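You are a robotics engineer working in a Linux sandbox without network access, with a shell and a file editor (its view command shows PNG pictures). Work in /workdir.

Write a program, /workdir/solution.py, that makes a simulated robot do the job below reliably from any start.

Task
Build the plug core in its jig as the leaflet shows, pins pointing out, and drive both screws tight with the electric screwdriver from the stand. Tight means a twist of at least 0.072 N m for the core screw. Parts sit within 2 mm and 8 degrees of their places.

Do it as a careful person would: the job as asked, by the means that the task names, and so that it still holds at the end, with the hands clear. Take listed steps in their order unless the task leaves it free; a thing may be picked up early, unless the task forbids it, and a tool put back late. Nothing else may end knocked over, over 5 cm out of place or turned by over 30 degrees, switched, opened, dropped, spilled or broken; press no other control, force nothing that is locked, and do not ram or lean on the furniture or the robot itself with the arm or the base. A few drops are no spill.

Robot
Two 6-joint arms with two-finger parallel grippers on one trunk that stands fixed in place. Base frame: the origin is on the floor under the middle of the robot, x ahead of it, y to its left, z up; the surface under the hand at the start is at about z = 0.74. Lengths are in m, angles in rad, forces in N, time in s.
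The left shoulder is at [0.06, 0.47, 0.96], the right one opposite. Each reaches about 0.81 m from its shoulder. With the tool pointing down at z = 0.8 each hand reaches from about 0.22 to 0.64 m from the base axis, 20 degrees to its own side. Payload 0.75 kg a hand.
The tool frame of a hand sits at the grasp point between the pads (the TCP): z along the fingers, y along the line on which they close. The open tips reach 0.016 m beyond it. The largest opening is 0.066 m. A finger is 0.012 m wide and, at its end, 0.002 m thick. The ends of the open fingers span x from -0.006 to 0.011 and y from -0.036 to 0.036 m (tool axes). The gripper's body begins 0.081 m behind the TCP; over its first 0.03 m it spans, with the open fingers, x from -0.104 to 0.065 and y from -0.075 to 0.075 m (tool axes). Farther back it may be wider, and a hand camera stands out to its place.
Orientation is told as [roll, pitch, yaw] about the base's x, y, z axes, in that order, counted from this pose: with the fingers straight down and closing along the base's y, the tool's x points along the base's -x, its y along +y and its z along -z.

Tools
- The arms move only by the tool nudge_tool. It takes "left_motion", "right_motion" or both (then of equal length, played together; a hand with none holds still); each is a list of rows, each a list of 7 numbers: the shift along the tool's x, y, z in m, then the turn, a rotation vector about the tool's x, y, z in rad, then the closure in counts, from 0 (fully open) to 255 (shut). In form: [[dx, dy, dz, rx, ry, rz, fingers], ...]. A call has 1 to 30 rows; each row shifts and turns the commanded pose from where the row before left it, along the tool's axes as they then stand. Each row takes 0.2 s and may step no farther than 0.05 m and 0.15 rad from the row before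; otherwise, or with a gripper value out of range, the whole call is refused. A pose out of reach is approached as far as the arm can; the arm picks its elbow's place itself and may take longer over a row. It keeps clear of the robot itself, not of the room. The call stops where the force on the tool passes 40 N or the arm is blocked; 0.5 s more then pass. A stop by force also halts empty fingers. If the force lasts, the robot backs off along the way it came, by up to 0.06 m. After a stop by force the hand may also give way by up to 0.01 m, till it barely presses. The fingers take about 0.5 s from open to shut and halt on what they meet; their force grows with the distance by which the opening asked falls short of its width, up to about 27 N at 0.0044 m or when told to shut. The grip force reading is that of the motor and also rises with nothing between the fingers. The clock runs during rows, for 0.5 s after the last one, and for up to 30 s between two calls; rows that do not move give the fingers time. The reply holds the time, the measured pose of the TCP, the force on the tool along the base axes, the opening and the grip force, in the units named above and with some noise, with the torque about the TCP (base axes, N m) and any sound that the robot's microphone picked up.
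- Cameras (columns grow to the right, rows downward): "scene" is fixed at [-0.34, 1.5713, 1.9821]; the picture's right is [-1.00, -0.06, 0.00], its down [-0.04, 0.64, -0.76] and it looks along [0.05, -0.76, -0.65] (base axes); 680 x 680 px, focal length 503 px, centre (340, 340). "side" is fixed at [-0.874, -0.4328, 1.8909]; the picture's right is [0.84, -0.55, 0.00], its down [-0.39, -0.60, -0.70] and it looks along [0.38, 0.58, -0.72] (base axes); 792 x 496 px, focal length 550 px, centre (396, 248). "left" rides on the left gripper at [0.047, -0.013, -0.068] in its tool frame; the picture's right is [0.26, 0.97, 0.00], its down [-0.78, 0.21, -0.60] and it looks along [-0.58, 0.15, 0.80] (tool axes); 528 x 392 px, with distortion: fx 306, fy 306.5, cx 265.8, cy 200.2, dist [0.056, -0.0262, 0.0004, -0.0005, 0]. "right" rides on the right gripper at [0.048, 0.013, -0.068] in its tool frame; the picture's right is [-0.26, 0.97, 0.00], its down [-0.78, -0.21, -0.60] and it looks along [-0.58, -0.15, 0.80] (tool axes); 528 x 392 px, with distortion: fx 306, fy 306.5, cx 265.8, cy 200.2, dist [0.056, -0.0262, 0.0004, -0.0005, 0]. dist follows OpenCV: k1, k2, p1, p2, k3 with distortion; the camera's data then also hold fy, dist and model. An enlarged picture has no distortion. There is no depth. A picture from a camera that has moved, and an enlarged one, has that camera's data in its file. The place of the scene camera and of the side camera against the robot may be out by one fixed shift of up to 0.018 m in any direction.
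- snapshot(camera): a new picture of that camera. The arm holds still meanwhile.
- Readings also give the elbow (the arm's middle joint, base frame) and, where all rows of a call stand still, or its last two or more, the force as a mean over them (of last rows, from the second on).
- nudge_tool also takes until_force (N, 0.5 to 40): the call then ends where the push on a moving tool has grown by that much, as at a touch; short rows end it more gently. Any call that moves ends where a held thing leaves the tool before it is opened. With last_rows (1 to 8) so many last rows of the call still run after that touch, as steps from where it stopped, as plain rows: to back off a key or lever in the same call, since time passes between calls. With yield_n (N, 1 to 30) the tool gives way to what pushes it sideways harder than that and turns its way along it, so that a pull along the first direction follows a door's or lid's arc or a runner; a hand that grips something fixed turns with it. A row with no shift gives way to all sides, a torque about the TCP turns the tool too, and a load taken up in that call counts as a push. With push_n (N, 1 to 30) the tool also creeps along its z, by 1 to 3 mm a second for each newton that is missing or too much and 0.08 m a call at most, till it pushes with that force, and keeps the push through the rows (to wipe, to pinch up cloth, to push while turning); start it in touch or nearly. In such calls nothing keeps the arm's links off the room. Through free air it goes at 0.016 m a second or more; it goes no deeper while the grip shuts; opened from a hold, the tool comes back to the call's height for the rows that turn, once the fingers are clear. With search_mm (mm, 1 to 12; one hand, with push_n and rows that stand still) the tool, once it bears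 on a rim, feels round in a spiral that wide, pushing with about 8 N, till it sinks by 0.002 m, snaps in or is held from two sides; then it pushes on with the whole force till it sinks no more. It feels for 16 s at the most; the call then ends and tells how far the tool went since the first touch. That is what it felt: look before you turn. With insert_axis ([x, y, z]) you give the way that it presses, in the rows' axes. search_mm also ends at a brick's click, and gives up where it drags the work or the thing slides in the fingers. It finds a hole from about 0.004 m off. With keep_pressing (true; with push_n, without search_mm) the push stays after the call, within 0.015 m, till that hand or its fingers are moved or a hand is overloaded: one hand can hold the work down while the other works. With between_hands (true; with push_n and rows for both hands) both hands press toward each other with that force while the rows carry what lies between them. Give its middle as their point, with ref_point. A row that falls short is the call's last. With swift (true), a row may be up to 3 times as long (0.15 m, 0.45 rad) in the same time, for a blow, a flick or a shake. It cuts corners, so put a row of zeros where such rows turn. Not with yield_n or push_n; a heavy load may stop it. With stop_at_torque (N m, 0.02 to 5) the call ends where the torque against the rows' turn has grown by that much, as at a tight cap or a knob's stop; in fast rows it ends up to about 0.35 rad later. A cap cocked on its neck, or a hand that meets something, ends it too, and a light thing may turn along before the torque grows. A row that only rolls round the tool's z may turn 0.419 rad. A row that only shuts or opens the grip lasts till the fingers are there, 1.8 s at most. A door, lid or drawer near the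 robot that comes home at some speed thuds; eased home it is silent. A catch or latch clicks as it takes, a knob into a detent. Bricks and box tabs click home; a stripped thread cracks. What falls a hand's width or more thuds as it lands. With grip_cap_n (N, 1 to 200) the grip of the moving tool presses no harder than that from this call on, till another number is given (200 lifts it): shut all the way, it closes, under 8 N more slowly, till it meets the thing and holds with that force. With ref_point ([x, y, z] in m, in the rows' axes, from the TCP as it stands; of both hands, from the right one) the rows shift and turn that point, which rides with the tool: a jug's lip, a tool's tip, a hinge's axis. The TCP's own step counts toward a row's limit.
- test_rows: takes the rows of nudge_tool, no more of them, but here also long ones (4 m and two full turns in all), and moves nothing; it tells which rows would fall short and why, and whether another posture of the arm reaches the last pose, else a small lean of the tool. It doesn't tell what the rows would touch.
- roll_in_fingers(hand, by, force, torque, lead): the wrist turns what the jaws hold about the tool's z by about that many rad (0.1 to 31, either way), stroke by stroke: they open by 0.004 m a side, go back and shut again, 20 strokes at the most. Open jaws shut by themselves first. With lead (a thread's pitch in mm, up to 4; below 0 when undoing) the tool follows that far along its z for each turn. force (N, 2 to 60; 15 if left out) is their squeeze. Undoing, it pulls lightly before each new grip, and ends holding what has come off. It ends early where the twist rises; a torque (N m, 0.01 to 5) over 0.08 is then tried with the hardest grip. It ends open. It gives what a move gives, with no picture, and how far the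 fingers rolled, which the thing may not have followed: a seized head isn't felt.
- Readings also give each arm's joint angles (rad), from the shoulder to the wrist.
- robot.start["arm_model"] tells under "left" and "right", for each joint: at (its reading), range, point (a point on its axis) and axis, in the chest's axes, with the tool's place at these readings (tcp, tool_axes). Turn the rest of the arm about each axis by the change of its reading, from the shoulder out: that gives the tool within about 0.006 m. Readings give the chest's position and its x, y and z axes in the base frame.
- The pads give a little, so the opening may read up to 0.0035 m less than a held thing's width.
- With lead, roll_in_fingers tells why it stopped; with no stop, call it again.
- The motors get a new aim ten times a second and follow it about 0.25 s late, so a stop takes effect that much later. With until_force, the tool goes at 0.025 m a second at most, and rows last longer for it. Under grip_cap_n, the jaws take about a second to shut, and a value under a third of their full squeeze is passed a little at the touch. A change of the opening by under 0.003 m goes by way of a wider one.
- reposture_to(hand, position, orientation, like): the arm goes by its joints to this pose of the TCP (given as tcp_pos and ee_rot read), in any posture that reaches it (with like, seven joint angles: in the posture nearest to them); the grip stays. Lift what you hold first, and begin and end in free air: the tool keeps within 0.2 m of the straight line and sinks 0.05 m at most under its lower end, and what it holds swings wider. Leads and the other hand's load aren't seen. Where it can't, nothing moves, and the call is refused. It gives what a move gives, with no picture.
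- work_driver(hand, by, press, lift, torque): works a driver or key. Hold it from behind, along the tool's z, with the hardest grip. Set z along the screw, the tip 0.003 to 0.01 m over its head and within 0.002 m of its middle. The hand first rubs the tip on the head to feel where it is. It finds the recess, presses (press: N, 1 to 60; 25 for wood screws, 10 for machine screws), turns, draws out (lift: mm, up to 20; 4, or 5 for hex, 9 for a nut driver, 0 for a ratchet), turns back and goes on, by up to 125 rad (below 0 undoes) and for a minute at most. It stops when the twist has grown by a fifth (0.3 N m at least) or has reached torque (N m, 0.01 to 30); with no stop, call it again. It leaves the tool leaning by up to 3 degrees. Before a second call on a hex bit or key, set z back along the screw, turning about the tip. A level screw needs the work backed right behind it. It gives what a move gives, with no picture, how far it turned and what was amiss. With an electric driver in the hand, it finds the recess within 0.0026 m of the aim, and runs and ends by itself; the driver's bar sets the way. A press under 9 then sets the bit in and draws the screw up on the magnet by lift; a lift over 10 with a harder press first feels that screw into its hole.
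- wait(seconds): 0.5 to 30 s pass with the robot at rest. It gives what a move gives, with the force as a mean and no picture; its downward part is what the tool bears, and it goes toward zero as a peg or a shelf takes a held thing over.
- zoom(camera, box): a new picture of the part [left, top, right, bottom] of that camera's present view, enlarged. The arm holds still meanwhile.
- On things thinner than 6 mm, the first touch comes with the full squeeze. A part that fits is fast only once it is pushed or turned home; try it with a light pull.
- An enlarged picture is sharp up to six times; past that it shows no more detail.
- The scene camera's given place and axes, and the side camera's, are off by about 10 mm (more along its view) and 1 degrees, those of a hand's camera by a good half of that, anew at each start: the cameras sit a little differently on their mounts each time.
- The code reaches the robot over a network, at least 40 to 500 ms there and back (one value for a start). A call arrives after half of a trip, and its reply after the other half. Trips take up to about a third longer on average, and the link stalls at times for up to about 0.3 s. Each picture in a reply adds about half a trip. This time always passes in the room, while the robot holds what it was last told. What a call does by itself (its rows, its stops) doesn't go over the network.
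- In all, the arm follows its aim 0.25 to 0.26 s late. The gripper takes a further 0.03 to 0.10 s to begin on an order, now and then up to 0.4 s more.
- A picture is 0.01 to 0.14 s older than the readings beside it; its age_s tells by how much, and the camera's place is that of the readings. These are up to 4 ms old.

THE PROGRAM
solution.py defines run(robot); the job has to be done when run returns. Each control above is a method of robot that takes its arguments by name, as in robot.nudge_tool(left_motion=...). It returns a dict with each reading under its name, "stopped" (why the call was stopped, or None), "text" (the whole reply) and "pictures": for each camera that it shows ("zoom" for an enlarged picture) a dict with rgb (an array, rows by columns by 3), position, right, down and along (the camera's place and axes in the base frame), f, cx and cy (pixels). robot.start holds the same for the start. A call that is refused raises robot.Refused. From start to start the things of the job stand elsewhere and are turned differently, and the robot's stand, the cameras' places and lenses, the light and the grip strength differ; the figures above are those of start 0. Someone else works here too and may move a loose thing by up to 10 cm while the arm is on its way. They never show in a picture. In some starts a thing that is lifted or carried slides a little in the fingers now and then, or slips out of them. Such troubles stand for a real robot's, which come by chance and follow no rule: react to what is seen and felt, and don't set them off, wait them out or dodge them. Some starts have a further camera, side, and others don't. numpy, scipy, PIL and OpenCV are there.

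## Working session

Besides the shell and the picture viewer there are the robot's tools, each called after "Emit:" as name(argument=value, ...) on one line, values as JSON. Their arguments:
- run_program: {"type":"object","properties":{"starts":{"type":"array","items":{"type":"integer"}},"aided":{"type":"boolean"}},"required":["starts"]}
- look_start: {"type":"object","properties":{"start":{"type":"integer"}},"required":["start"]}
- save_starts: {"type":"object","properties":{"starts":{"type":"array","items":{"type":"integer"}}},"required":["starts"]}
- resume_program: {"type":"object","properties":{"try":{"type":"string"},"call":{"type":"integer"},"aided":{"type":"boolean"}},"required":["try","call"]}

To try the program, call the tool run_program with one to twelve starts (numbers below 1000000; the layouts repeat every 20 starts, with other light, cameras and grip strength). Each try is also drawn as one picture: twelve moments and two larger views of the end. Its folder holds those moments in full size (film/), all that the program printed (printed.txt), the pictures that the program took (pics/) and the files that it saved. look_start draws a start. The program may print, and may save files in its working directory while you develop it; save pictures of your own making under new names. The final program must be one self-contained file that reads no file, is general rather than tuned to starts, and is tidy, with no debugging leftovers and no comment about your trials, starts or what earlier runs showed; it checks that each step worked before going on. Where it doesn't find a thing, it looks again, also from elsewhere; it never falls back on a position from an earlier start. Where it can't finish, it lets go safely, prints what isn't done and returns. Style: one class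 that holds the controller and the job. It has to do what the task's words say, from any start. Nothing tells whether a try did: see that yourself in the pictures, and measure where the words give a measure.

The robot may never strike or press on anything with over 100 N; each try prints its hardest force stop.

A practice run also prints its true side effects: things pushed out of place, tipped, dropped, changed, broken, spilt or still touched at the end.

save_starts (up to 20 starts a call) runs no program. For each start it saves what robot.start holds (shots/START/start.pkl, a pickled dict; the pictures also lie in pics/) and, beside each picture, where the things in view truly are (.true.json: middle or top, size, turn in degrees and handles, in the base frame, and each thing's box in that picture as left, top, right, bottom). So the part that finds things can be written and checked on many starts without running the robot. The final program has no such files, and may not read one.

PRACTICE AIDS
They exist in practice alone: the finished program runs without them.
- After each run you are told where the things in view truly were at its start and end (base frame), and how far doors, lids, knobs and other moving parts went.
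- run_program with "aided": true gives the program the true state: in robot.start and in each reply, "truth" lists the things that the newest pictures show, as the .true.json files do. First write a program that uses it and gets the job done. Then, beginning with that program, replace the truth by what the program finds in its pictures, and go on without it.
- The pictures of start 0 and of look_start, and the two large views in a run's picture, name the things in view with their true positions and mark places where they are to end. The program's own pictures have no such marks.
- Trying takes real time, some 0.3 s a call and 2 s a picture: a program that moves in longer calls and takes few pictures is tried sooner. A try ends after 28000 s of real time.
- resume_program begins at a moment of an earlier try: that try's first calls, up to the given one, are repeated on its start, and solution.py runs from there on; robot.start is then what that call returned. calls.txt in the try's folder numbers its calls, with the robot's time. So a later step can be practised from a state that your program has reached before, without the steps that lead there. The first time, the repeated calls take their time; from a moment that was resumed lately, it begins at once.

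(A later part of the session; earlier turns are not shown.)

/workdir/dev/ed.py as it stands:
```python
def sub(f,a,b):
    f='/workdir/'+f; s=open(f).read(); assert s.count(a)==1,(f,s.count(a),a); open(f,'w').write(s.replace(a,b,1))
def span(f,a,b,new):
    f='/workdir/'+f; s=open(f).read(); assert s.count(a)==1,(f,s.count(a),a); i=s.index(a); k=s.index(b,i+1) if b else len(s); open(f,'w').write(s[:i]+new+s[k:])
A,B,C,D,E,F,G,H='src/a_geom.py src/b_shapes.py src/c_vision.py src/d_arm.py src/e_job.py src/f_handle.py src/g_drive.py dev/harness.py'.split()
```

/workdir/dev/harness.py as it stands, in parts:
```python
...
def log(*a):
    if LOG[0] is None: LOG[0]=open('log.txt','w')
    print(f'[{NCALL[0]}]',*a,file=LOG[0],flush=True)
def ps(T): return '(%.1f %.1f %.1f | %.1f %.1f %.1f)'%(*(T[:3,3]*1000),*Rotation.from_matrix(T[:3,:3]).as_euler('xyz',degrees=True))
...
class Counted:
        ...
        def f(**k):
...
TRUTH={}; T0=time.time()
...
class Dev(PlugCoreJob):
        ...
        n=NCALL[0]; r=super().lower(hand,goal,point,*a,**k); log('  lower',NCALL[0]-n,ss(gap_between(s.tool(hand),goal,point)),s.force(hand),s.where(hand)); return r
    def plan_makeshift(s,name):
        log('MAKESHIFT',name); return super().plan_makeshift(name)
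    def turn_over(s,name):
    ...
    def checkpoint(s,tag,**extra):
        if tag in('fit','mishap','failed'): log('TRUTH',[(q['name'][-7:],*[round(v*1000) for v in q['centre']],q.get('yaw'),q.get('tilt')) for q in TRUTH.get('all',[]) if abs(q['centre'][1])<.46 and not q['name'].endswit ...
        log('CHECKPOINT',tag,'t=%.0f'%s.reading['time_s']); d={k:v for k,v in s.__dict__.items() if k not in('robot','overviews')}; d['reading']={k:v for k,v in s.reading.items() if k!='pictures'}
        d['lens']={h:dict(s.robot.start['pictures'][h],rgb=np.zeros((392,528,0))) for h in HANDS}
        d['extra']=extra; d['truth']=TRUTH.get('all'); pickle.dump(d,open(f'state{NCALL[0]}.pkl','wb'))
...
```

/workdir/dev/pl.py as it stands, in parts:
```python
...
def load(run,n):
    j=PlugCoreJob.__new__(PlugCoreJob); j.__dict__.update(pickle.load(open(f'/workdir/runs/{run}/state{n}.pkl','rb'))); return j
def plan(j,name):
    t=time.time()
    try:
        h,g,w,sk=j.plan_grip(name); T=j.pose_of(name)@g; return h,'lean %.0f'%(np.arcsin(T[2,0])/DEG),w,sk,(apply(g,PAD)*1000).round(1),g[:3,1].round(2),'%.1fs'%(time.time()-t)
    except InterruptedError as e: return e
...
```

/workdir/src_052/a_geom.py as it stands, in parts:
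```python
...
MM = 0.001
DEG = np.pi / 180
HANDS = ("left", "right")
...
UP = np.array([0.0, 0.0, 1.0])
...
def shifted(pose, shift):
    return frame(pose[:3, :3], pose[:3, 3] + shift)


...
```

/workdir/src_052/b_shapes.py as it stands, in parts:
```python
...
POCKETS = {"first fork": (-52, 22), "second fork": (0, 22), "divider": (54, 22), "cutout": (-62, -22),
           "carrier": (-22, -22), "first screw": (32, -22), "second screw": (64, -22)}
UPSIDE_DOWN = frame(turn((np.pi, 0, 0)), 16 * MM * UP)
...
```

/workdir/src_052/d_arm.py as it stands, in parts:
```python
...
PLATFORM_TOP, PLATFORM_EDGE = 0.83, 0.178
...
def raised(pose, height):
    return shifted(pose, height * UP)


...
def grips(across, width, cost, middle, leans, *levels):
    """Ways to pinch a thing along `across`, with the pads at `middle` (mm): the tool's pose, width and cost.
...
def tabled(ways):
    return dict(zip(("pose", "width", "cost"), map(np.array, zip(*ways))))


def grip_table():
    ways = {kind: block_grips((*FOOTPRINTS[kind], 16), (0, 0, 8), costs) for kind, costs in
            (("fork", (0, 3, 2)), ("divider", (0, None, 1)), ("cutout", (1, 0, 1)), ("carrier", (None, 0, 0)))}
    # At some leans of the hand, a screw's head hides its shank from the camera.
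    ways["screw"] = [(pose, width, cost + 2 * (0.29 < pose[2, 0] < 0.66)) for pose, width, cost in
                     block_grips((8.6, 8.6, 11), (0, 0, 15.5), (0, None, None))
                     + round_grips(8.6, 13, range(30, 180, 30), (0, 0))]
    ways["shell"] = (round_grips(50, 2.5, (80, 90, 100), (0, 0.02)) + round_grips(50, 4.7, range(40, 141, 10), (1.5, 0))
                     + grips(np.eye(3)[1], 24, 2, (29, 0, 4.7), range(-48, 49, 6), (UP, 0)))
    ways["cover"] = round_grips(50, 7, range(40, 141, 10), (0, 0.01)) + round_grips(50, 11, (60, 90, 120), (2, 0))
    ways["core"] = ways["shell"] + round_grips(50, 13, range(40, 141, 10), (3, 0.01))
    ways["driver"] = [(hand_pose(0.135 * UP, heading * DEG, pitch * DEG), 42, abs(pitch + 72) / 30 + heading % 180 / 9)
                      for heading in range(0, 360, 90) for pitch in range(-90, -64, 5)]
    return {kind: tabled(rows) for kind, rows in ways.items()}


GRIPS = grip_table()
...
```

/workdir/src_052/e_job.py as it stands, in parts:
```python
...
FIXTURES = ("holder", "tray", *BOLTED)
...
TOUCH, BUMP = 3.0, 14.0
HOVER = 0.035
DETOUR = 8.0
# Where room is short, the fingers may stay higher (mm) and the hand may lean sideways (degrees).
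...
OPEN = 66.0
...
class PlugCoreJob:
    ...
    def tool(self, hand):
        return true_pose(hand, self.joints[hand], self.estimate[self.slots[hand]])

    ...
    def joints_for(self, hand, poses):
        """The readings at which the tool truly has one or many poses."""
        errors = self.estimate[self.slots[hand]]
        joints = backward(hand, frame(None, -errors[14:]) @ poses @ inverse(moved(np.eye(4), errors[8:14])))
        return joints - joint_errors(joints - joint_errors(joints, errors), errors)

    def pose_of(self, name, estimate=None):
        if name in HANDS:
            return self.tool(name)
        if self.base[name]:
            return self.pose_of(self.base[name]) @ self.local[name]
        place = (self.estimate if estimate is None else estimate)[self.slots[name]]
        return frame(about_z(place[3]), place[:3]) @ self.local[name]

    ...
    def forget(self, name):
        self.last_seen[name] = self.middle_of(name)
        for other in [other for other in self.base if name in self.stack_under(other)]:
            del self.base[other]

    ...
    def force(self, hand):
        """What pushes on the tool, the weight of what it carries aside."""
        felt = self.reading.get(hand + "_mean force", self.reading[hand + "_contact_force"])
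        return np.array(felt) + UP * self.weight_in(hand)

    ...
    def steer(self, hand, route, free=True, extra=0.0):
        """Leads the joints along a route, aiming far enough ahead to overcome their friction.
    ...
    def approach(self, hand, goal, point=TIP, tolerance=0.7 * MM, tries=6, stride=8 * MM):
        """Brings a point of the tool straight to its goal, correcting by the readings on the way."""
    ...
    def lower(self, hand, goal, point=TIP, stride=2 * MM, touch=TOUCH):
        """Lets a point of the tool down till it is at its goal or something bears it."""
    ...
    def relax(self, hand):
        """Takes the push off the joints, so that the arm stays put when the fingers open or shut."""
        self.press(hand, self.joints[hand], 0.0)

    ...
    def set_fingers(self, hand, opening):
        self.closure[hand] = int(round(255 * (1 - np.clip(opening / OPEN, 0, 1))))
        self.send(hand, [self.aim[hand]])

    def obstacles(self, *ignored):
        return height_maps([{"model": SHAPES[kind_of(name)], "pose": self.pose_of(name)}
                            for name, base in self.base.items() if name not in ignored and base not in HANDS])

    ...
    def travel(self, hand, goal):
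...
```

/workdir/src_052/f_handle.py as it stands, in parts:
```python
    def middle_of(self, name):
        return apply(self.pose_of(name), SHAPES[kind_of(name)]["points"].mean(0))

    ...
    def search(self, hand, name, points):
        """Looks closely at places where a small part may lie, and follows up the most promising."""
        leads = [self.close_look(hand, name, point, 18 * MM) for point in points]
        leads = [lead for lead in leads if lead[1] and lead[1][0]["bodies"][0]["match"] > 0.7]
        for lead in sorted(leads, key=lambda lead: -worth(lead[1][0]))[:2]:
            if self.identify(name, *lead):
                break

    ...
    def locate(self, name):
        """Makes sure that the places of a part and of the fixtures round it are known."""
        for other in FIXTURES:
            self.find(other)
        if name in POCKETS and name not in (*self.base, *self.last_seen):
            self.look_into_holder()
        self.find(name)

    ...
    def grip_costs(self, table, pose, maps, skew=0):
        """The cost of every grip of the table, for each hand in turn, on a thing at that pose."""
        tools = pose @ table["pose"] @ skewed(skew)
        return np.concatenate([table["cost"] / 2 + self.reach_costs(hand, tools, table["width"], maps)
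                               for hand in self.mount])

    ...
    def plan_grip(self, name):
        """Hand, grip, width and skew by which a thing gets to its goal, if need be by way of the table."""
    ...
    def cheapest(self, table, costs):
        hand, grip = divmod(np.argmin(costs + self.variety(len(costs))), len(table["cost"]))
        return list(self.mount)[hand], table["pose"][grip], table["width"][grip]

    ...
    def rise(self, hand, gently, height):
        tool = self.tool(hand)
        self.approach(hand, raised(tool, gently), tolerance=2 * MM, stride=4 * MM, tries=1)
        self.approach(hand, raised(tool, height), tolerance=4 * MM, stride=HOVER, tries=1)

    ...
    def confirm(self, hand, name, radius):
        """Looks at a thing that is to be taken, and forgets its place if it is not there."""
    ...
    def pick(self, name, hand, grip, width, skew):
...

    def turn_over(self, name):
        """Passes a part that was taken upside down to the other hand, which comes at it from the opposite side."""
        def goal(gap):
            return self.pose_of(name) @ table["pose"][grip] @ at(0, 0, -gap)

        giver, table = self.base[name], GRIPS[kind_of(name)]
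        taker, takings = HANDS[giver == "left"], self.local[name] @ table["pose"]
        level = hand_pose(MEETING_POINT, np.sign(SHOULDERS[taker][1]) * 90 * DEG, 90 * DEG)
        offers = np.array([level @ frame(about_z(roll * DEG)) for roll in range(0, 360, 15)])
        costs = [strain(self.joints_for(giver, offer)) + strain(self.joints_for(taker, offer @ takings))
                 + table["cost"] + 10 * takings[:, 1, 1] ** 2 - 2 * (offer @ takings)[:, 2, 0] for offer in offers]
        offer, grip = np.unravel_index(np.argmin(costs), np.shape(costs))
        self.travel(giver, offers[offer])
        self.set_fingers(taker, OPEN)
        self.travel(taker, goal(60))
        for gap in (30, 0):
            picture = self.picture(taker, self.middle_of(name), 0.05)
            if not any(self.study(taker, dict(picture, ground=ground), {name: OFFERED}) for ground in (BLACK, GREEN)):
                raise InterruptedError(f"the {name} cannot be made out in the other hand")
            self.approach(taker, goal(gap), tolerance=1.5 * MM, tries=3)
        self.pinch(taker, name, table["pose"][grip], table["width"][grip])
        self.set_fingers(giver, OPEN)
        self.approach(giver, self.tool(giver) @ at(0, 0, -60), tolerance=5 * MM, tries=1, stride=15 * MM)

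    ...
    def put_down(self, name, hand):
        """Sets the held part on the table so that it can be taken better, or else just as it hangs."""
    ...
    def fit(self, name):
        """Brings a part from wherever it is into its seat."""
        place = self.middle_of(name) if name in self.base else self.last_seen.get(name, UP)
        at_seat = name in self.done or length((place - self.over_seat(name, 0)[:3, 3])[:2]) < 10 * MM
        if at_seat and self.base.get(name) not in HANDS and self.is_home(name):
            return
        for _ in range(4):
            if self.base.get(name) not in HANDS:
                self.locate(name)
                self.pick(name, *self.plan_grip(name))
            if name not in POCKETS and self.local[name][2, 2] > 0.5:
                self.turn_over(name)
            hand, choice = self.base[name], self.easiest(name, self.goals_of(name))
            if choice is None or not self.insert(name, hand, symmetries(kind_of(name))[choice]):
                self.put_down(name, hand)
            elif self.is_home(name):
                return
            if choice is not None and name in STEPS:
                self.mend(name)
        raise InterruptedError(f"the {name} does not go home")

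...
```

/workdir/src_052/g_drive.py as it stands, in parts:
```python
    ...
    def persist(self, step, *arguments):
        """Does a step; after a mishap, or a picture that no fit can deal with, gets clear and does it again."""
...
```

View /workdir/v/m.png

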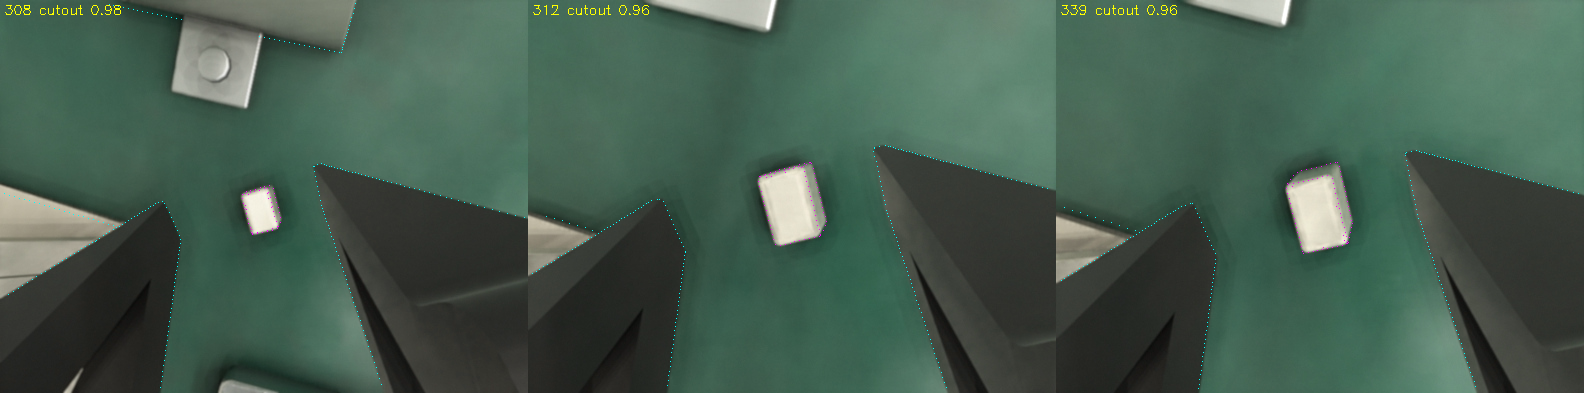

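```bash
cd /workdir; for f in runs/04[3-9]*/log.txt runs/05*/log.txt; do grep -B2 -A2 "STOPPED.*passed its limit" $f | grep -v "TRUTH\|MISHAP\|RESET" | cut -c1-130 | sed "s|^|${f:5:12} |" | head -12; done; grep -v "TRUTH\|CHECKPOINT\|close " runs/052_start36/log.txt | sed -n '/\[517\] PLAN/,/\[600\]/p' | cut -c1-200 | head -40
```

```text
047_start170 [903] FELT 18.5 [ 1.11  0.98 13.27] [ 1.44 -2.67 -9.57]
047_start170 [904] FELT 21.2 [ 0.78  0.11 15.88] [  1.35  -3.27 -10.95]
047_start170 [905] STOPPED stopped in row 1 (right hand): the force on the tool passed its limit at 40 N (the readings are from after the stop)
049_start203 [760]   study r jig 0.26/317 (-0.1 -2.5 0.7 | 0.2 -0.4 0.6)
049_start203 [761]   recognise r driver [332.34 -39.3 ] False driver 0.40/376 (-19.1 -4.5 -5.4 | 0.0 2.4 -13.6) 3.5s
049_start203 [763] STOPPED stopped in row 7 (right hand): the force on the tool passed its limit at 44 N (the readings are from after the stop)
049_start203 --
049_start203 [778]   recognise r driver [ 369.8  -207.98] False  0.8s
049_start203 [779]   recognise r driver [ 451.76 -137.68] False driver 0.95/410 (4.0 -30.0 11.4 | -3.4 -1.5 -5.7) 1.1s
049_start203 [780] STOPPED stopped in row 6 (right hand): the force on the tool passed its limit at 52 N (the readings are from after the stop)
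049_start203 --
049_start203 [785]   study r stand 0.70/1010 (-0.0 -0.9 3.7 | 0.1 -3.3 -0.3)
049_start203 [786]   recognise r driver [484.    -4.84] False driver 0.38/418 (-2.0 1.5 0.8 | -0.3 -1.4 -1.0) 3.2s
049_start203 [787] STOPPED stopped in row 9 (right hand): the force on the tool passed its limit at 54 N (the readings are from after the stop)
049_start203 [788] CHECKPOINT mishap t=1250
052_start36/ [316]   approach 4 (1.5 -0.1 1.4 | 0.2 -0.5 -0.3)
052_start36/ [325]   lower 8 (1.0 -0.0 1.5 | -0.2 -0.3 -0.2) [1.7 1.7 0.9] 
052_start36/ [327] STOPPED stopped in row 1 (right hand): the force on the tool passed its limit at 40 N (the readings are from after the stop)
052_start36/ [328]   pinch cutout 8 6.7
[517] PLAN carrier right lean 18 (np.int64(17), 12) at (208.4 -37.8 750.1 | 0.0 0.0 -79.0) None 0.1s
[522]  travel r [1.08 0.72 1.55 0.45 0.81 2.15] (-2.4 -2.0 -1.1 | -0.3 0.2 0.2)
[523]   study r carrier 0.87/535 (-0.8 0.2 -5.2 | 0.0 -0.0 0.6)
[525]   approach 2 (-0.3 -1.3 -0.3 | -0.2 0.0 0.2)
[526]   study r carrier 0.87/830 (-0.9 0.7 -1.9 | 0.1 -0.1 1.1)
[529]   approach 3 (0.5 -0.4 0.3 | -0.2 0.2 -0.1)
[538]   lower 8 (0.5 -0.2 -0.6 | 0.1 -0.1 -0.1) [-1.  -0.4  1.5] 
[540]   pinch carrier 17 15.8
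[543]   approach 3 (-1.3 -1.4 -1.2 | -0.4 0.2 0.0)
[544]   approach 1 (0.2 0.9 -0.4 | 0.2 -0.1 -0.0)
[545]  travel r [0.91 0.78 1.24 0.19 0.88 2.41] (1.9 -0.3 -1.9 | -0.1 0.0 -0.3)
[546]   HOLD carrier True (-1.0 0.2 -0.0 | -0.0 -0.0 0.4) tilt 0>0 true 7
[547]  travel r [0.95 0.95 1.07 0.18 0.87 2.46] (-0.4 0.7 -0.6 | 0.3 0.1 0.3)
[548]   study r jig 0.74/837 (0.3 1.5 -1.0 | 0.0 0.0 0.1) shell 0.71/1630 (1.5 0.2 -0.0 | -0.0 0.0 1.5) first fork 0.93/208 (0.4 -0.2 0.0 | 0.0 0.0 -0.8) second fork 0.89/196 (0.1 -0.4 0.0 | 0.0 0.0 -
[548]   held True (0.6 0.1 36.6 | 0.1 -0.3 -2.7)
[550]   approach 2 (-0.1 0.3 -0.6 | 0.0 -0.4 0.0)
[551]   study r jig 0.80/805 (0.1 -1.6 -0.3 | 0.2 0.3 -0.4) shell 0.78/1665 (-0.3 0.2 0.0 | -0.0 -0.0 0.1) first fork 0.95/303 (0.4 -0.1 0.0 | -0.0 0.0 0.0) second fork 0.68/235 (0.1 -0.5 0.0 | 0.0 -0
[551]   held True (1.1 1.7 19.4 | 3.7 5.1 1.4)
[551]  FEEL carrier [ 1. -1.]
[554]   approach 3 (-0.1 -0.3 -0.0 | -0.3 0.2 0.3)
[556]   lower 2 (-0.1 -0.3 -2.3 | -0.3 0.2 0.3) [-0.4 -3.4  3.4] (-1.4 1.2 12.1 | 4.2 5.3 -0.3)
[556]   lower 0 (-0.3 -0.5 -4.3 | -0.3 0.2 0.3) [-0.4 -3.4  3.4] (-1.4 1.2 12.1 | 4.2 5.3 -0.3)
[556]   lower 0 (-0.5 -0.6 -6.3 | -0.3 0.2 0.3) [-0.4 -3.4  3.4] (-1.4 1.2 12.1 | 4.2 5.3 -0.3)
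[556]   lower 0 (-0.0 -0.0 -9.1 | -0.3 0.2 0.3) [-0.4 -3.4  3.4] (-1.4 1.2 12.1 | 4.2 5.3 -0.3)
[557]     stir (-1.0 1.6 11.4 | 4.3 5.4 -0.1) [0.9 1.2 5.1] 0.0
[558]     stir (0.7 -3.5 10.5 | 4.3 5.2 0.3) [ 2.4  2.2 -0.7] 0.0
[559]     stir (0.5 -3.1 9.4 | 3.9 5.5 -0.1) [-0.3  3.   2.5] -1.5
[560]     stir (0.5 -3.0 7.5 | 0.3 0.5 -0.0) [ 0.7  1.  -0.3] 0.0
[564]   lower 4 (-0.2 -1.2 -6.5 | -0.6 0.3 0.1) [-0.5 -1.   3.9] (-0.7 -2.8 5.5 | 0.3 0.6 -0.1)
[566]     stir (-0.7 -3.5 12.4 | 0.1 0.9 -0.2) [ 1.   1.7 -1. ] -0.0
[568]  travel r [0.91 0.8  1.23 0.21 0.88 2.38] (2.0 -0.1 3.3 | 0.1 -0.2 0.1)
[569]   HOLD carrier True (-0.1 0.6 0.0 | -0.0 0.0 -0.1) tilt 0>0 true 6
[570]  travel r [0.95 0.96 1.07 0.19 0.87 2.44] (1.3 3.0 2.8 | 0.5 -0.3 0.0)
[571]   study r jig 0.75/847 (0.3 1.3 -1.0 | -0.0 0.1 0.2) shell 0.74/1660 (1.0 -0.3 -0.0 | -0.0 -0.0 0.1) first fork 0.96/198 (0.2 -0.0 0.0 | 0.0 0.0 0.6) second fork 0.89/214 (0.1 -0.4 0.0 | 0.0 0.0
[571]   held True (2.8 -0.2 33.2 | -0.3 -0.6 -0.1)
[573]   approach 2 (0.1 -0.1 -0.5 | -0.2 0.0 0.1)
[574]   study r jig 0.77/807 (-0.1 -1.1 -0.4 | 0.1 0.3 -0.1) shell 0.70/1579 (-0.9 -0.6 -0.0 | -0.0 -0.0 2.0) first fork 0.93/246 (0.6 -0.0 -0.0 | -0.0 0.0 -1.7) second fork 0.74/211 (0.4 -0.4 -0.0 | 
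[574]   held True (0.8 0.3 19.0 | -3.9 5.3 -1.9)
[574]  FEEL carrier [1. 1.]
[578]   approach 4 (0.8 0.6 1.8 | -0.3 0.2 -0.2)
```

```bash
cd /workdir; sed -n 1,112p src/d_arm.py; cat dev/pl.py
```

```text
# ---------------------------------------------------------------- the arms

UPPER_ARM, FOREARM, HAND = 0.30594, 0.30, 0.19974
SHOULDERS = {"left": np.array([0.06, 0.47, 0.96]), "right": np.array([0.06, -0.47, 0.96])}
STRAIGHTEST = 0.3
LOWEST = np.array([-2.0, -1.2, STRAIGHTEST + 0.05, -2.9, 0.25, -2.9])
HIGHEST = np.array([2.0, 1.38, 2.6, 2.9, 2.1, 2.9])
PLAY = np.array([4.5, 11.0, 4.5, 2.5, 1.0, 3.0]) * 0.001
PLAY_PER_NEWTON = np.array([0, 1.8, 0, 0, 0, 0]) * 0.001
STIFFNESS = np.array([90.0, 265.0, 227.0, 90.0, 90.0, 15.0])
TIP = np.array([4.2, 0.0, 15.5]) * MM
PLATFORM_TOP, PLATFORM_EDGE = 0.83, 0.178


def forward(hand, joints):
    """The tool's pose for the angles of waist, shoulder, elbow and the three wrist joints."""
    upper_arm = about_z(joints[0]) @ about_y(joints[1])
    forearm = upper_arm @ about_y(joints[2])
    tool = forearm @ about_z(joints[3]) @ about_y(joints[4]) @ about_z(joints[5])
    return frame(tool, SHOULDERS[hand] + UPPER_ARM * upper_arm[:, 2] + FOREARM * forearm[:, 2] + HAND * tool[:, 2])


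def backward(hand, poses):
    """Joint angles for one or many poses of the tool; the arm points at those out of reach."""
    wrist = poses[..., :3, 3] - HAND * poses[..., :3, 2] - SHOULDERS[hand]
    span = length(wrist)
    waist = np.arctan2(wrist[..., 1], wrist[..., 0])
    elbow = np.arccos(np.clip((span ** 2 - UPPER_ARM ** 2 - FOREARM ** 2) / (2 * UPPER_ARM * FOREARM), -1, 1))
    elbow = np.maximum(elbow, STRAIGHTEST)
    shoulder = (np.arccos(wrist[..., 2] / span)
                - np.arctan2(FOREARM * np.sin(elbow), UPPER_ARM + FOREARM * np.cos(elbow)))
    forearm = Rotation.from_euler("ZY", np.stack([waist, shoulder + elbow], -1)).as_matrix()
    rest = forearm.swapaxes(-1, -2) @ poses[..., :3, :3]
    return np.stack([waist, shoulder, elbow, np.arctan2(rest[..., 1, 2], rest[..., 0, 2]),
                     np.arccos(np.clip(rest[..., 2, 2], -1, 1)), np.arctan2(rest[..., 2, 1], -rest[..., 2, 0])], -1)


def arm_jacobian(hand, joints, point):
    """How a point of the tool shifts and the tool turns (base axes) per radian of each joint."""
    rotation, pivot, axes, pivots = np.eye(3), SHOULDERS[hand], [], []
    for angle, axis, link in zip(joints, (2, 1, 1, 2, 1, 2), (0, UPPER_ARM, FOREARM, 0, 0, HAND)):
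        rotation = rotation @ (about_z if axis == 2 else about_y)(angle)
        axes.append(rotation[:, axis])
        pivots.append(pivot)
        pivot = pivot + link * rotation[:, 2]
    return np.hstack([np.cross(axes, pivot + rotation @ point - pivots), axes]).T


def gap_between(pose, goal, point):
    return np.r_[apply(goal, point) - apply(pose, point), turn_vector(goal[:3, :3] @ pose[:3, :3].T)]


def sag(hand, joints, load=0.0):
    """By how much the joints rest off their aim under the arm's own weight and a load (N) at the fingertips."""
    weight = np.array([0, 10.5, 8.5, 7.0, 7.0, 7.0])
    torques = weight * arm_jacobian(hand, joints, (-0.015, 0, -0.11))[2] + load * arm_jacobian(hand, joints, TIP)[2]
    return -torques / STIFFNESS


def joint_errors(joints, errors):
    """What the joint readings lack: a constant for each, and the bending of shoulder and elbow."""
    forearm = FOREARM * np.sin(joints[..., 1] + joints[..., 2])
    levers = np.stack([UPPER_ARM * np.sin(joints[..., 1]) + forearm, forearm], -1)
    return errors[:6] + levers * errors[6:8] @ np.eye(6)[1:3]


def true_pose(hand, joints, errors):
    """The tool's pose given the errors of the joints, of the hand's mounting, and a shift for the rest."""
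    return shifted(moved(forward(hand, joints + joint_errors(joints, errors)), errors[8:14]), errors[14:])


def strain(joints, slack=0.0):
    """A cost that rises near the ends of the joints' ranges and is infinite beyond them."""
    room = np.minimum(joints - LOWEST, HIGHEST - joints)
    return np.where(room.min(-1) > -min(slack, 0.05), 2 * np.sum(np.maximum(1 - room / 0.3, 0) ** 2, -1), np.inf)


def wrist_turn(name, start, end):
    """The cost of turning the wrist between two postures; the driver must not be swung over."""
    return (end - start) ** 2 @ (0, 0, 0, 1 if name == "driver" else 0.02, 0, 0.01)


def hand_pose(tip, heading, pitch):
    """The tool with its fingertips at a point; with pitch they lean away from the camera's side."""
    rotation = about_z(heading) @ about_y(-pitch) @ FINGERS_DOWN
    return frame(rotation, tip - rotation @ TIP)


def raised(pose, height):
    return shifted(pose, height * UP)


def hand_points(opening):
    """Points on the fingertips, the fingers and the rest of the hand, in the tool's frame."""
    def fingers(heights):
        rims = [np.c_[finger_section(z, opening, side), [z] * 4] for z in heights for side in (1, -1)]
        return np.vstack([(rim * k + np.roll(rim, 1, 0) * (3 - k)) / 3 for rim in rims for k in range(3)])

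    rail = lattice((-30, -5, 20), np.linspace(-75, 75, 9), (-81, -105))
    bracket = lattice((-104, -85, -65, -45), (-22, 0, 22), (-96, -120))
    camera = lattice((35, 62), (-28, -9, 9, 28), (-62, -95))
    wrist = np.vstack([np.c_[arc(35, count=8), [z] * 8] for z in range(-220, -110, 20)])
    return [points * MM for points in (fingers((15.5, 13, 10.5, 8, 5.5, 3)), fingers(range(-72, 1, 9)),
                                       np.vstack([rail, bracket, camera, wrist]))]


def forearm_points(hand, joints):
    """Points along the underside of the forearm, for many postures."""
    waist, shoulder, forearm = joints[:, :1], joints[:, 1:2], joints[:, 1:2] + joints[:, 2:3]
    along = np.linspace(0, FOREARM, 12)
    out = UPPER_ARM * np.sin(shoulder) + along * np.sin(forearm)
    up = UPPER_ARM * np.cos(shoulder) + along * np.cos(forearm) - 0.035
import sys,pickle,time; sys.path[:0]=['/workdir','/workdir/dev']
from solution import *
import solution as S
def load(run,n):
    j=PlugCoreJob.__new__(PlugCoreJob); j.__dict__.update(pickle.load(open(f'/workdir/runs/{run}/state{n}.pkl','rb'))); return j
def plan(j,name):
    t=time.time()
    try:
        h,g,w,sk=j.plan_grip(name); T=j.pose_of(name)@g; return h,'lean %.0f'%(np.arcsin(T[2,0])/DEG),w,sk,(apply(g,PAD)*1000).round(1),g[:3,1].round(2),'%.1fs'%(time.time()-t)
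    except InterruptedError as e: return e
if __name__=='__main__':
    j=load('049_start204',569); j.setbacks=0; j.base['first screw']=None; print(plan(j,'first screw'))
    j=load('049_start217',1502); j.setbacks=0; j.base['driver']=None; print(plan(j,'driver'))
    j=load('049_start214',611); j.setbacks=0; j.note_standing('cover',frame(None,(.258,.05,TABLE))@resting_poses('cover')[1]); print(plan(j,'cover'))
```

```bash
cd /workdir; cat > /tmp/t.py <<'EOF'
import sys; sys.path[:0]=['/workdir','/workdir/dev']
from pl import *
import glob
print(sorted(int(f.split('state')[-1][:-4]) for f in glob.glob('/workdir/runs/052_start36/state4*.pkl')))
for dx in (4,2,0,-2,-4,-6,-9):
  for sb in (0,2):
    j=load('052_start36',305); j.setbacks=sb; j.estimate[j.slots['holder'][0]]+=dx*MM; print(dx,sb,(j.pose_of('carrier')[:3,3]*1000).round(1),plan(j,'carrier'))
for h in HANDS: print(j.estimate[j.slots[h]][:6]/DEG)
EOF
python /tmp/t.py; grep -h "PLAN carrier\|PLAN .* screw" runs/04[3-9]*start{16,36,116,136,156,176,216}/log.txt runs/052_start136/log.txt 2>/dev/null | cut -c1-150
```

```text
[47, 455, 461, 463, 465, 469, 471, 473, 480, 482, 484, 490, 493]
4 0 [209.4 -38.1 744.2] ('right', 'lean 6', np.int64(17), 12, array([ 0. ,  0. , 13.5]), array([0., 1., 0.]), '0.1s')
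4 2 [209.4 -38.1 744.2] ('right', 'lean 18', np.int64(17), 12, array([ 0. ,  0. , 14.3]), array([0., 1., 0.]), '0.1s')
2 0 [207.4 -38.1 744.2] ('right', 'lean 6', np.int64(17), 12, array([ 0. ,  0. , 13.5]), array([0., 1., 0.]), '0.1s')
2 2 [207.4 -38.1 744.2] ('right', 'lean 18', np.int64(17), 12, array([ 0. ,  0. , 14.3]), array([0., 1., 0.]), '0.1s')
0 0 [205.4 -38.1 744.2] ('right', 'lean 24', np.int64(17), 12, array([ 0. ,  0. , 14.6]), array([0., 1., 0.]), '0.1s')
0 2 [205.4 -38.1 744.2] ('right', 'lean 24', np.int64(17), 12, array([ 0. ,  0. , 14.6]), array([0., 1., 0.]), '0.1s')
-2 0 [203.4 -38.1 744.2] no hand can get at the carrier
-2 2 [203.4 -38.1 744.2] ('right', 'lean 24', np.int64(17), 12, array([ 0. ,  0. , 14.6]), array([0., 1., 0.]), '0.1s')
-4 0 [201.4 -38.1 744.2] no hand can get at the carrier
-4 2 [201.4 -38.1 744.2] no hand can get at the carrier
-6 0 [199.4 -38.1 744.2] no hand can get at the carrier
-6 2 [199.4 -38.1 744.2] no hand can get at the carrier
-9 0 [196.4 -38.1 744.2] no hand can get at the carrier
-9 2 [196.4 -38.1 744.2] no hand can get at the carrier
[ 0.14 -0.48  0.73 -0.53  0.59  0.69]
[-0.67 -0.01  0.44  2.97  0.57 -3.48]
[432] PLAN carrier right lean 24 (np.int64(17), 12) at (208.0 -36.5 744.2 | -0.0 -0.0 -76.7) holder 0.2s
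[464] PLAN carrier right lean 24 (np.int64(17), 12) at (208.5 -35.5 744.2 | 0.0 0.0 -78.0) None 0.1s
[745] PLAN first screw right lean 20 (np.float64(8.6), 0) at (221.0 -89.2 744.2 | -2.4 15.2 -78.3) holder 0.5s
[816] PLAN second screw right lean -1 (np.float64(8.6), 0) at (228.0 -121.3 744.1 | 10.9 13.0 -76.7) holder 0.5s
[411] PLAN carrier left lean 6 (np.int64(17), 12) at (209.0 -42.9 744.2 | 0.2 0.0 -80.9) holder 0.1s
[593] PLAN first screw right lean 17 (np.float64(8.6), 0) at (219.1 -94.4 744.3 | -0.1 -1.2 -78.9) holder 0.5s
[658] PLAN second screw right lean 12 (np.float64(8.6), 0) at (225.6 -125.5 744.3 | 0.2 -0.3 -78.9) holder 0.5s
[430] PLAN carrier right lean 12 (np.int64(17), 12) at (207.8 -39.9 744.2 | 0.0 0.2 -79.1) holder 0.2s
[544] PLAN first screw right lean 13 (np.float64(8.6), 0) at (220.9 -92.4 744.3 | 0.8 1.5 -78.0) holder 0.6s
[604] PLAN second screw right lean 13 (np.float64(8.6), 0) at (226.9 -123.8 744.3 | -0.1 1.6 -78.0) holder 0.6s
```

View /workdir/runs/052_start36/film.png

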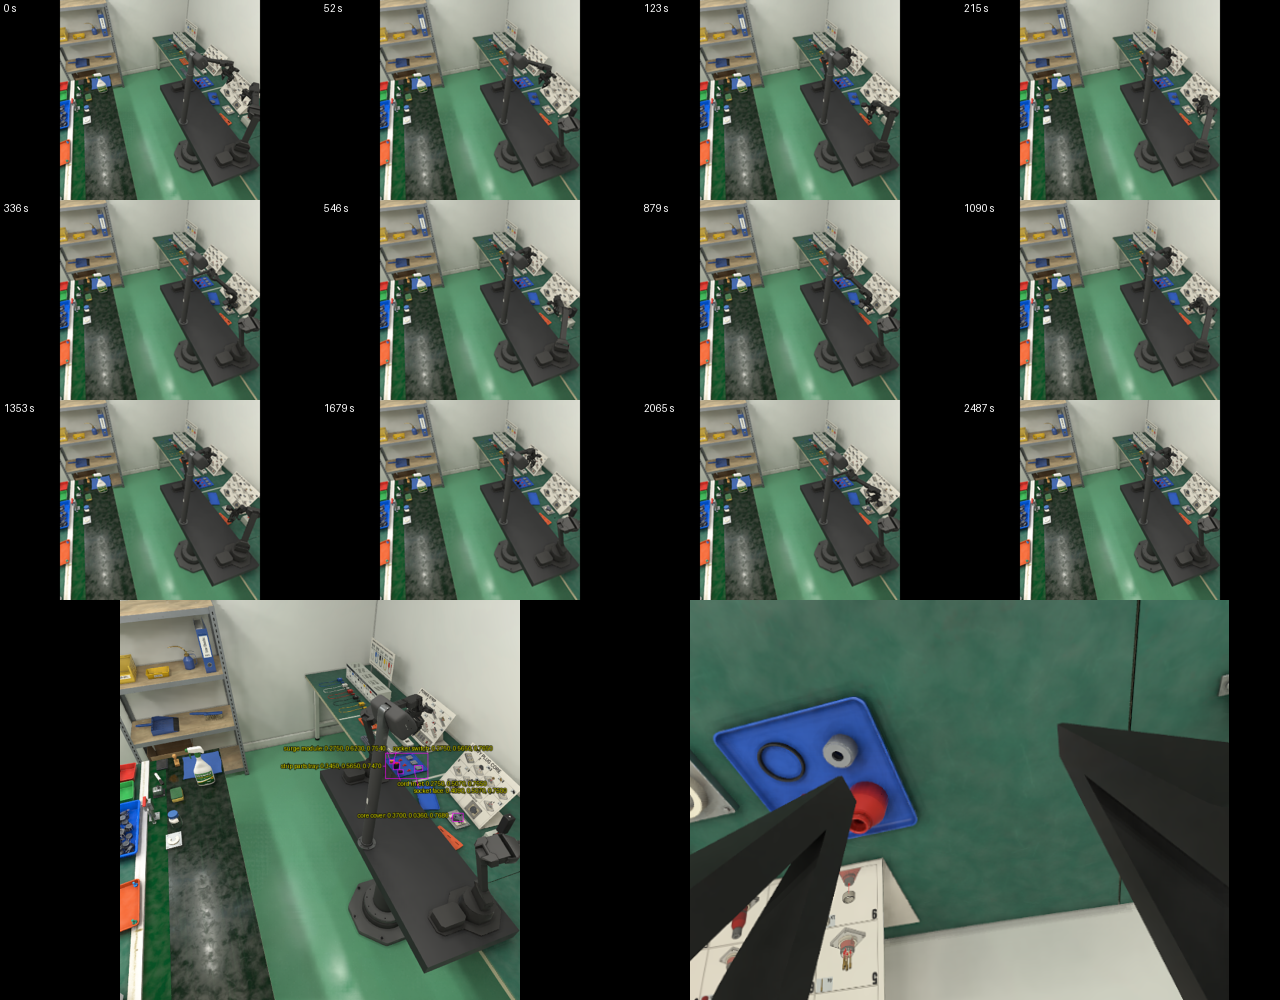

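```bash
cd /workdir; python - <<'EOF'
import glob,re,ast,numpy as np
n=0
for d in sorted(glob.glob('runs/0[3-9]*')):
    try: L=open(d+'/log.txt').read().split('\n')
    except: continue
    P={}; n+=1; out=[]
    for l in L:
        m=re.match(r'\[(\d+)\] TRUTH (.*)',l)
        if not m: continue
        try: T=ast.literal_eval(m[2])
        except: continue
        for t in T:
            if t[0] in(' holder','ll tray'):
                p=np.array(t[1:3])
                if t[0] in P and np.hypot(*(p-P[t[0]]))>9: out.append((m[1],t[0],(p-P[t[0]]).tolist()))
                P[t[0]]=p
    W=[l.split('MISHAP')[1].strip()+'@'+l.split(']')[0][1:] for l in L if 'MISHAP' in l and 'not where' in l]
    S=[l.split()[2]+l.split()[3] for l in L if ' PLAN ' in l and re.search(r', -?12\) at',l)]
    if out or (W or S) and int(d[5:8])>42: print(d[5:],out,W[:3],S)
print(n)
EOF
grep -n "def holder_shape" -A14 src/b_shapes.py; grep -n "def finger_section" -A12 src/b_shapes.py
```

```text
030_start26 [('686', ' holder', [-14, 1])] ['the divider is not where it was@518', 'the divider is not where it was@564', 'the divider is not where it was@608'] ['dividerright']
046_start136 [] [] ['carrierright', 'carrierright']
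046_start156 [] [] ['carrierleft']
047_start171 [] ['the cover is not where it was@445'] []
049_start211 [] ['the cover is not where it was@537'] []
052_start136 [] [] ['carrierright']
052_start36 [] [] ['carrierright']
125
34:def holder_shape():
35-    pockets = []
36-    for name, place in POCKETS.items():
37-        x, y = np.array(FOOTPRINTS[kind_of(name)]) / 2 + 0.8
38-        pockets.append(((arc(x, count=16) if kind_of(name) == "screw" else box(-x, x, -y, y)) + place, SLOT_FLOOR, 0.5))
39-    return solid(prism(box(-82, 82, -41.85, 41.85, 7.8), 0, 10, ORANGE, wall=0.4 * np.array(ORANGE), pockets=pockets))
40-
41-
42-def shell_prisms():
43-    slots = [box(-5.45, 17.35, 4.25, 9.3), box(-5.45, 17.35, -9.3, -4.25), box(-7.95, 18.85, -2.05, 2.05),
44-             box(-18.4, -9.7, -6.35, 6.35), box(20.65, 32.4, -8.9, 8.9),
45-             arc(2.75, centre=(0, SCREW_HOLE), count=16), arc(2.75, centre=(0, -SCREW_HOLE), count=16)]
46-    return [prism(keyhole(25, 35, 12), 0, SHELL_FLANGE, 0.75 * np.array(GREY)),
47-            prism(keyhole(22, 35, 12), SHELL_FLANGE, SHELL_TOP, GREY, wall=0.5 * np.array(GREY),
48-                  pockets=[(slot, SLOT_FLOOR, 0.3) for slot in slots], trust=(1, 1, 0))]
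97:def finger_section(z, opening, side):
98-    """The outline of one finger at the height z of the tool's frame."""
99-    x0, x1, inner, outer = (np.interp(z, (-81, -50, -30, 15.5), row) for row in
100-                            ((-30, -23.1, -16.3, -0.8), (22, 22.2, 18.2, 9.1), (4, 5, 4.4, 0.2), (28, 28, 21.7, 1.7)))
101-    return box(x0, x1, *sorted(side * (opening / 2 + y) for y in (inner, outer)))
102-
103-
104-def fingers_shape(opening):
105-    return solid(*[prism(finger_section(z0, opening, side), z0, z1, BLACK, top=finger_section(z1, opening, side),
106-                         wall=BLACK, trust=(trust, trust, 0))
107-                   for side in (1, -1) for z0, z1, trust in ((-30, 15.5, 1), (-50, -30, 0), (-70, -50, 0))])
108-
109-
```

```bash
cd /workdir; grep -H "PLAN carrier\|PLAN .* screw" runs/04[3-9]*/log.txt runs/05*/log.txt | grep holder | sed -E 's/.*start([0-9]+).*PLAN (.*) (left|right).* at \(([0-9.]+) .*/\4 \1 \2/' | sort -n | awk '{printf "%s L%d %s; ", $1, $2%20, $3}' | cut -c1-900; echo; cat > /tmp/t.py <<'EOF'
import sys; sys.path[:0]=['/workdir','/workdir/dev']
from pl import *
for dx in (6,9,12,15,18,22,26):
    j=load('052_start36',305); j.setbacks=0; j.estimate[j.slots['holder'][0]]+=dx*MM; print(dx,(j.pose_of('carrier')[:3,3]*1000).round(1),plan(j,'carrier'))
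EOF
python /tmp/t.py
```

```text
207.8 L16 carrier; 208.0 L16 carrier; 209.0 L16 carrier; 217.7 L16 first; 219.1 L16 first; 220.9 L16 first; 221.0 L16 first; 225.6 L16 second; 226.9 L16 second; 228.0 L16 second; 253.7 L8 second; 255.4 L8 second; 256.1 L6 second; 257.1 L8 first; 257.6 L6 second; 259.8 L8 first; 263.7 L6 second; 264.3 L8 carrier; 264.8 L8 carrier; 265.4 L7 second; 265.9 L8 carrier; 266.4 L8 carrier; 266.6 L8 carrier; 266.9 L7 second; 267.6 L6 first; 267.7 L0 second; 267.9 L6 first; 268.5 L14 second; 269.6 L7 first; 269.6 L6 first; 270.0 L0 second; 270.9 L7 first; 271.9 L14 second; 272.4 L0 first; 273.1 L6 first; 273.2 L0 second; 274.0 L0 first; 274.4 L7 carrier; 275.2 L0 first; 275.7 L7 carrier; 278.9 L0 carrier; 281.8 L0 carrier; 282.2 L0 carrier; 284.9 L14 first; 286.6 L14 first; 288.5 L6 carrier; 288.8 L14 first; 290.0 L6 carrier; 291.9 L6 carrier; 296.1 L17 carrier; 296.6 L17 carrier; 297.0 L17 carrie

6 [211.4 -38.1 744.2] ('right', 'lean 18', np.int64(17), 12, array([ 0. ,  0. , 14.3]), array([0., 1., 0.]), '0.1s')
9 [214.4 -38.1 744.2] ('right', 'lean 6', np.int64(17), 12, array([ 0. ,  0. , 13.5]), array([0., 1., 0.]), '0.1s')
12 [217.4 -38.1 744.2] ('left', 'lean -0', np.int64(17), 12, array([ 0.,  0., 13.]), array([0., 1., 0.]), '0.1s')
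15 [220.4 -38.1 744.2] ('right', 'lean 16', np.int64(17), 0, array([ 0. ,  0. , 16.7]), array([0., 1., 0.]), '0.1s')
18 [223.4 -38.1 744.2] ('right', 'lean -12', np.int64(17), 0, array([ 0. ,  0. , 13.9]), array([-0., -1., -0.]), '0.1s')
22 [227.4 -38.1 744.2] ('right', 'lean -18', np.int64(17), 0, array([ 0. ,  0. , 14.3]), array([-0., -1., -0.]), '0.1s')
26 [231.4 -38.1 744.2] ('right', 'lean -6', np.int64(17), 0, array([ 0. ,  0. , 13.5]), array([-0., -1., -0.]), '0.1s')
```

```bash
cd /workdir/dev && python - <<'EOF'
from ed import *
sub(D,'''    return {kind: tabled(rows) for kind, rows in ways.items()}
''','''    ways["holder"] = grips(np.eye(3)[1], 0, 0, (0, 3, 10), (-12, 0, 12), (UP, 0))
    return {kind: tabled(rows) for kind, rows in ways.items()}
''')
sub(F,'''    def turn_over(self, name):
''','''    def slide_holder(self, distance):
        """Draws the holder away from the robot's platform, with the shut fingertips set on its top."""
        def goal(height):
            return raised(self.pose_of("holder") @ grip, height)

        costs = self.grip_costs(GRIPS["holder"], raised(self.pose_of("holder"), 3 * MM), self.obstacles())
        if np.isinf(costs.min()):
            return
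        hand, grip, _ = self.cheapest(GRIPS["holder"], costs)
        self.travel(hand, goal(HOVER))
        self.confirm(hand, "holder", 0.07)
        self.set_fingers(hand, 0)
        self.approach(hand, goal(8 * MM), tolerance=1.5 * MM, stride=12 * MM, tries=3)
        self.lower(hand, goal(-6 * MM))
        start = self.tool(hand)
        for way in np.arange(0, distance, 3 * MM):
            self.load[hand] = np.clip(self.load[hand] - 0.5 * (TOUCH + 1 - self.force(hand)[2]), -6, 0)
            self.steer(hand, [self.joints_for(hand, shifted(start, (way + 3 * MM, 0, -MM)))] * 2, False)
        self.relax(hand)
        self.rise(hand, 12 * MM, HOVER)
        self.set_fingers(hand, OPEN)
        self.forget("holder")

    def turn_over(self, name):
''')
sub(F,'''                self.locate(name)
                self.pick(name, *self.plan_grip(name))
''','''                self.locate(name)
                lacking = PLATFORM_EDGE + ELBOW_ROOM - self.middle_of(name)[0]
                if self.base[name] == "holder" and lacking > 12 * MM and self.setbacks < 2:
                    self.slide_holder(min(lacking, 0.03))
                    self.locate(name)
                self.pick(name, *self.plan_grip(name))
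''')
sub(E,'''HOVER = 0.035
''','''HOVER, ELBOW_ROOM = 0.035, 0.057
''')
sub(H,'''    def plan_makeshift(s,name):
''','''    def slide_holder(s,d):
        log('SLIDE',d,ps(s.pose_of('holder'))); return super().slide_holder(d)
    def plan_makeshift(s,name):
''')
EOF
cd /workdir; cat > dev/z.py <<'EOF'
class Z(Dev):
    limit=900
    def mend(s,name): pass
    def flip(s):
        s.locate('cover'); s.pick('cover',*s.plan_grip('cover'))
        old=GRIPS['cover']; GRIPS['cover']=dict(old,pose=UPSIDE_DOWN@old['pose'])
        try: s.turn_over('cover')
        finally: GRIPS['cover']=old
        s.put_down('cover',s.base['cover'])
    def work(s):
        try:
            s.persist(s.survey)
            for n in (*FIXTURES,"shell","cover"): s.persist(s.find,n)
            for n in POCKETS: s.persist(s.locate,n)
            s.persist(s.fit,'shell')
            if s.middle_of('carrier')[0]<.24: s.persist(s.fit,'carrier')
            s.flip()
            s.persist(s.fit,'cover'); log('FINISHED')
        except Exception: log('FAILED',traceback.format_exc()); print(traceback.format_exc()[-300:]); s.checkpoint('failed')
def run(robot):
    Z(Counted(robot)).work()
EOF
./mk z
```

```text
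(no output)
```

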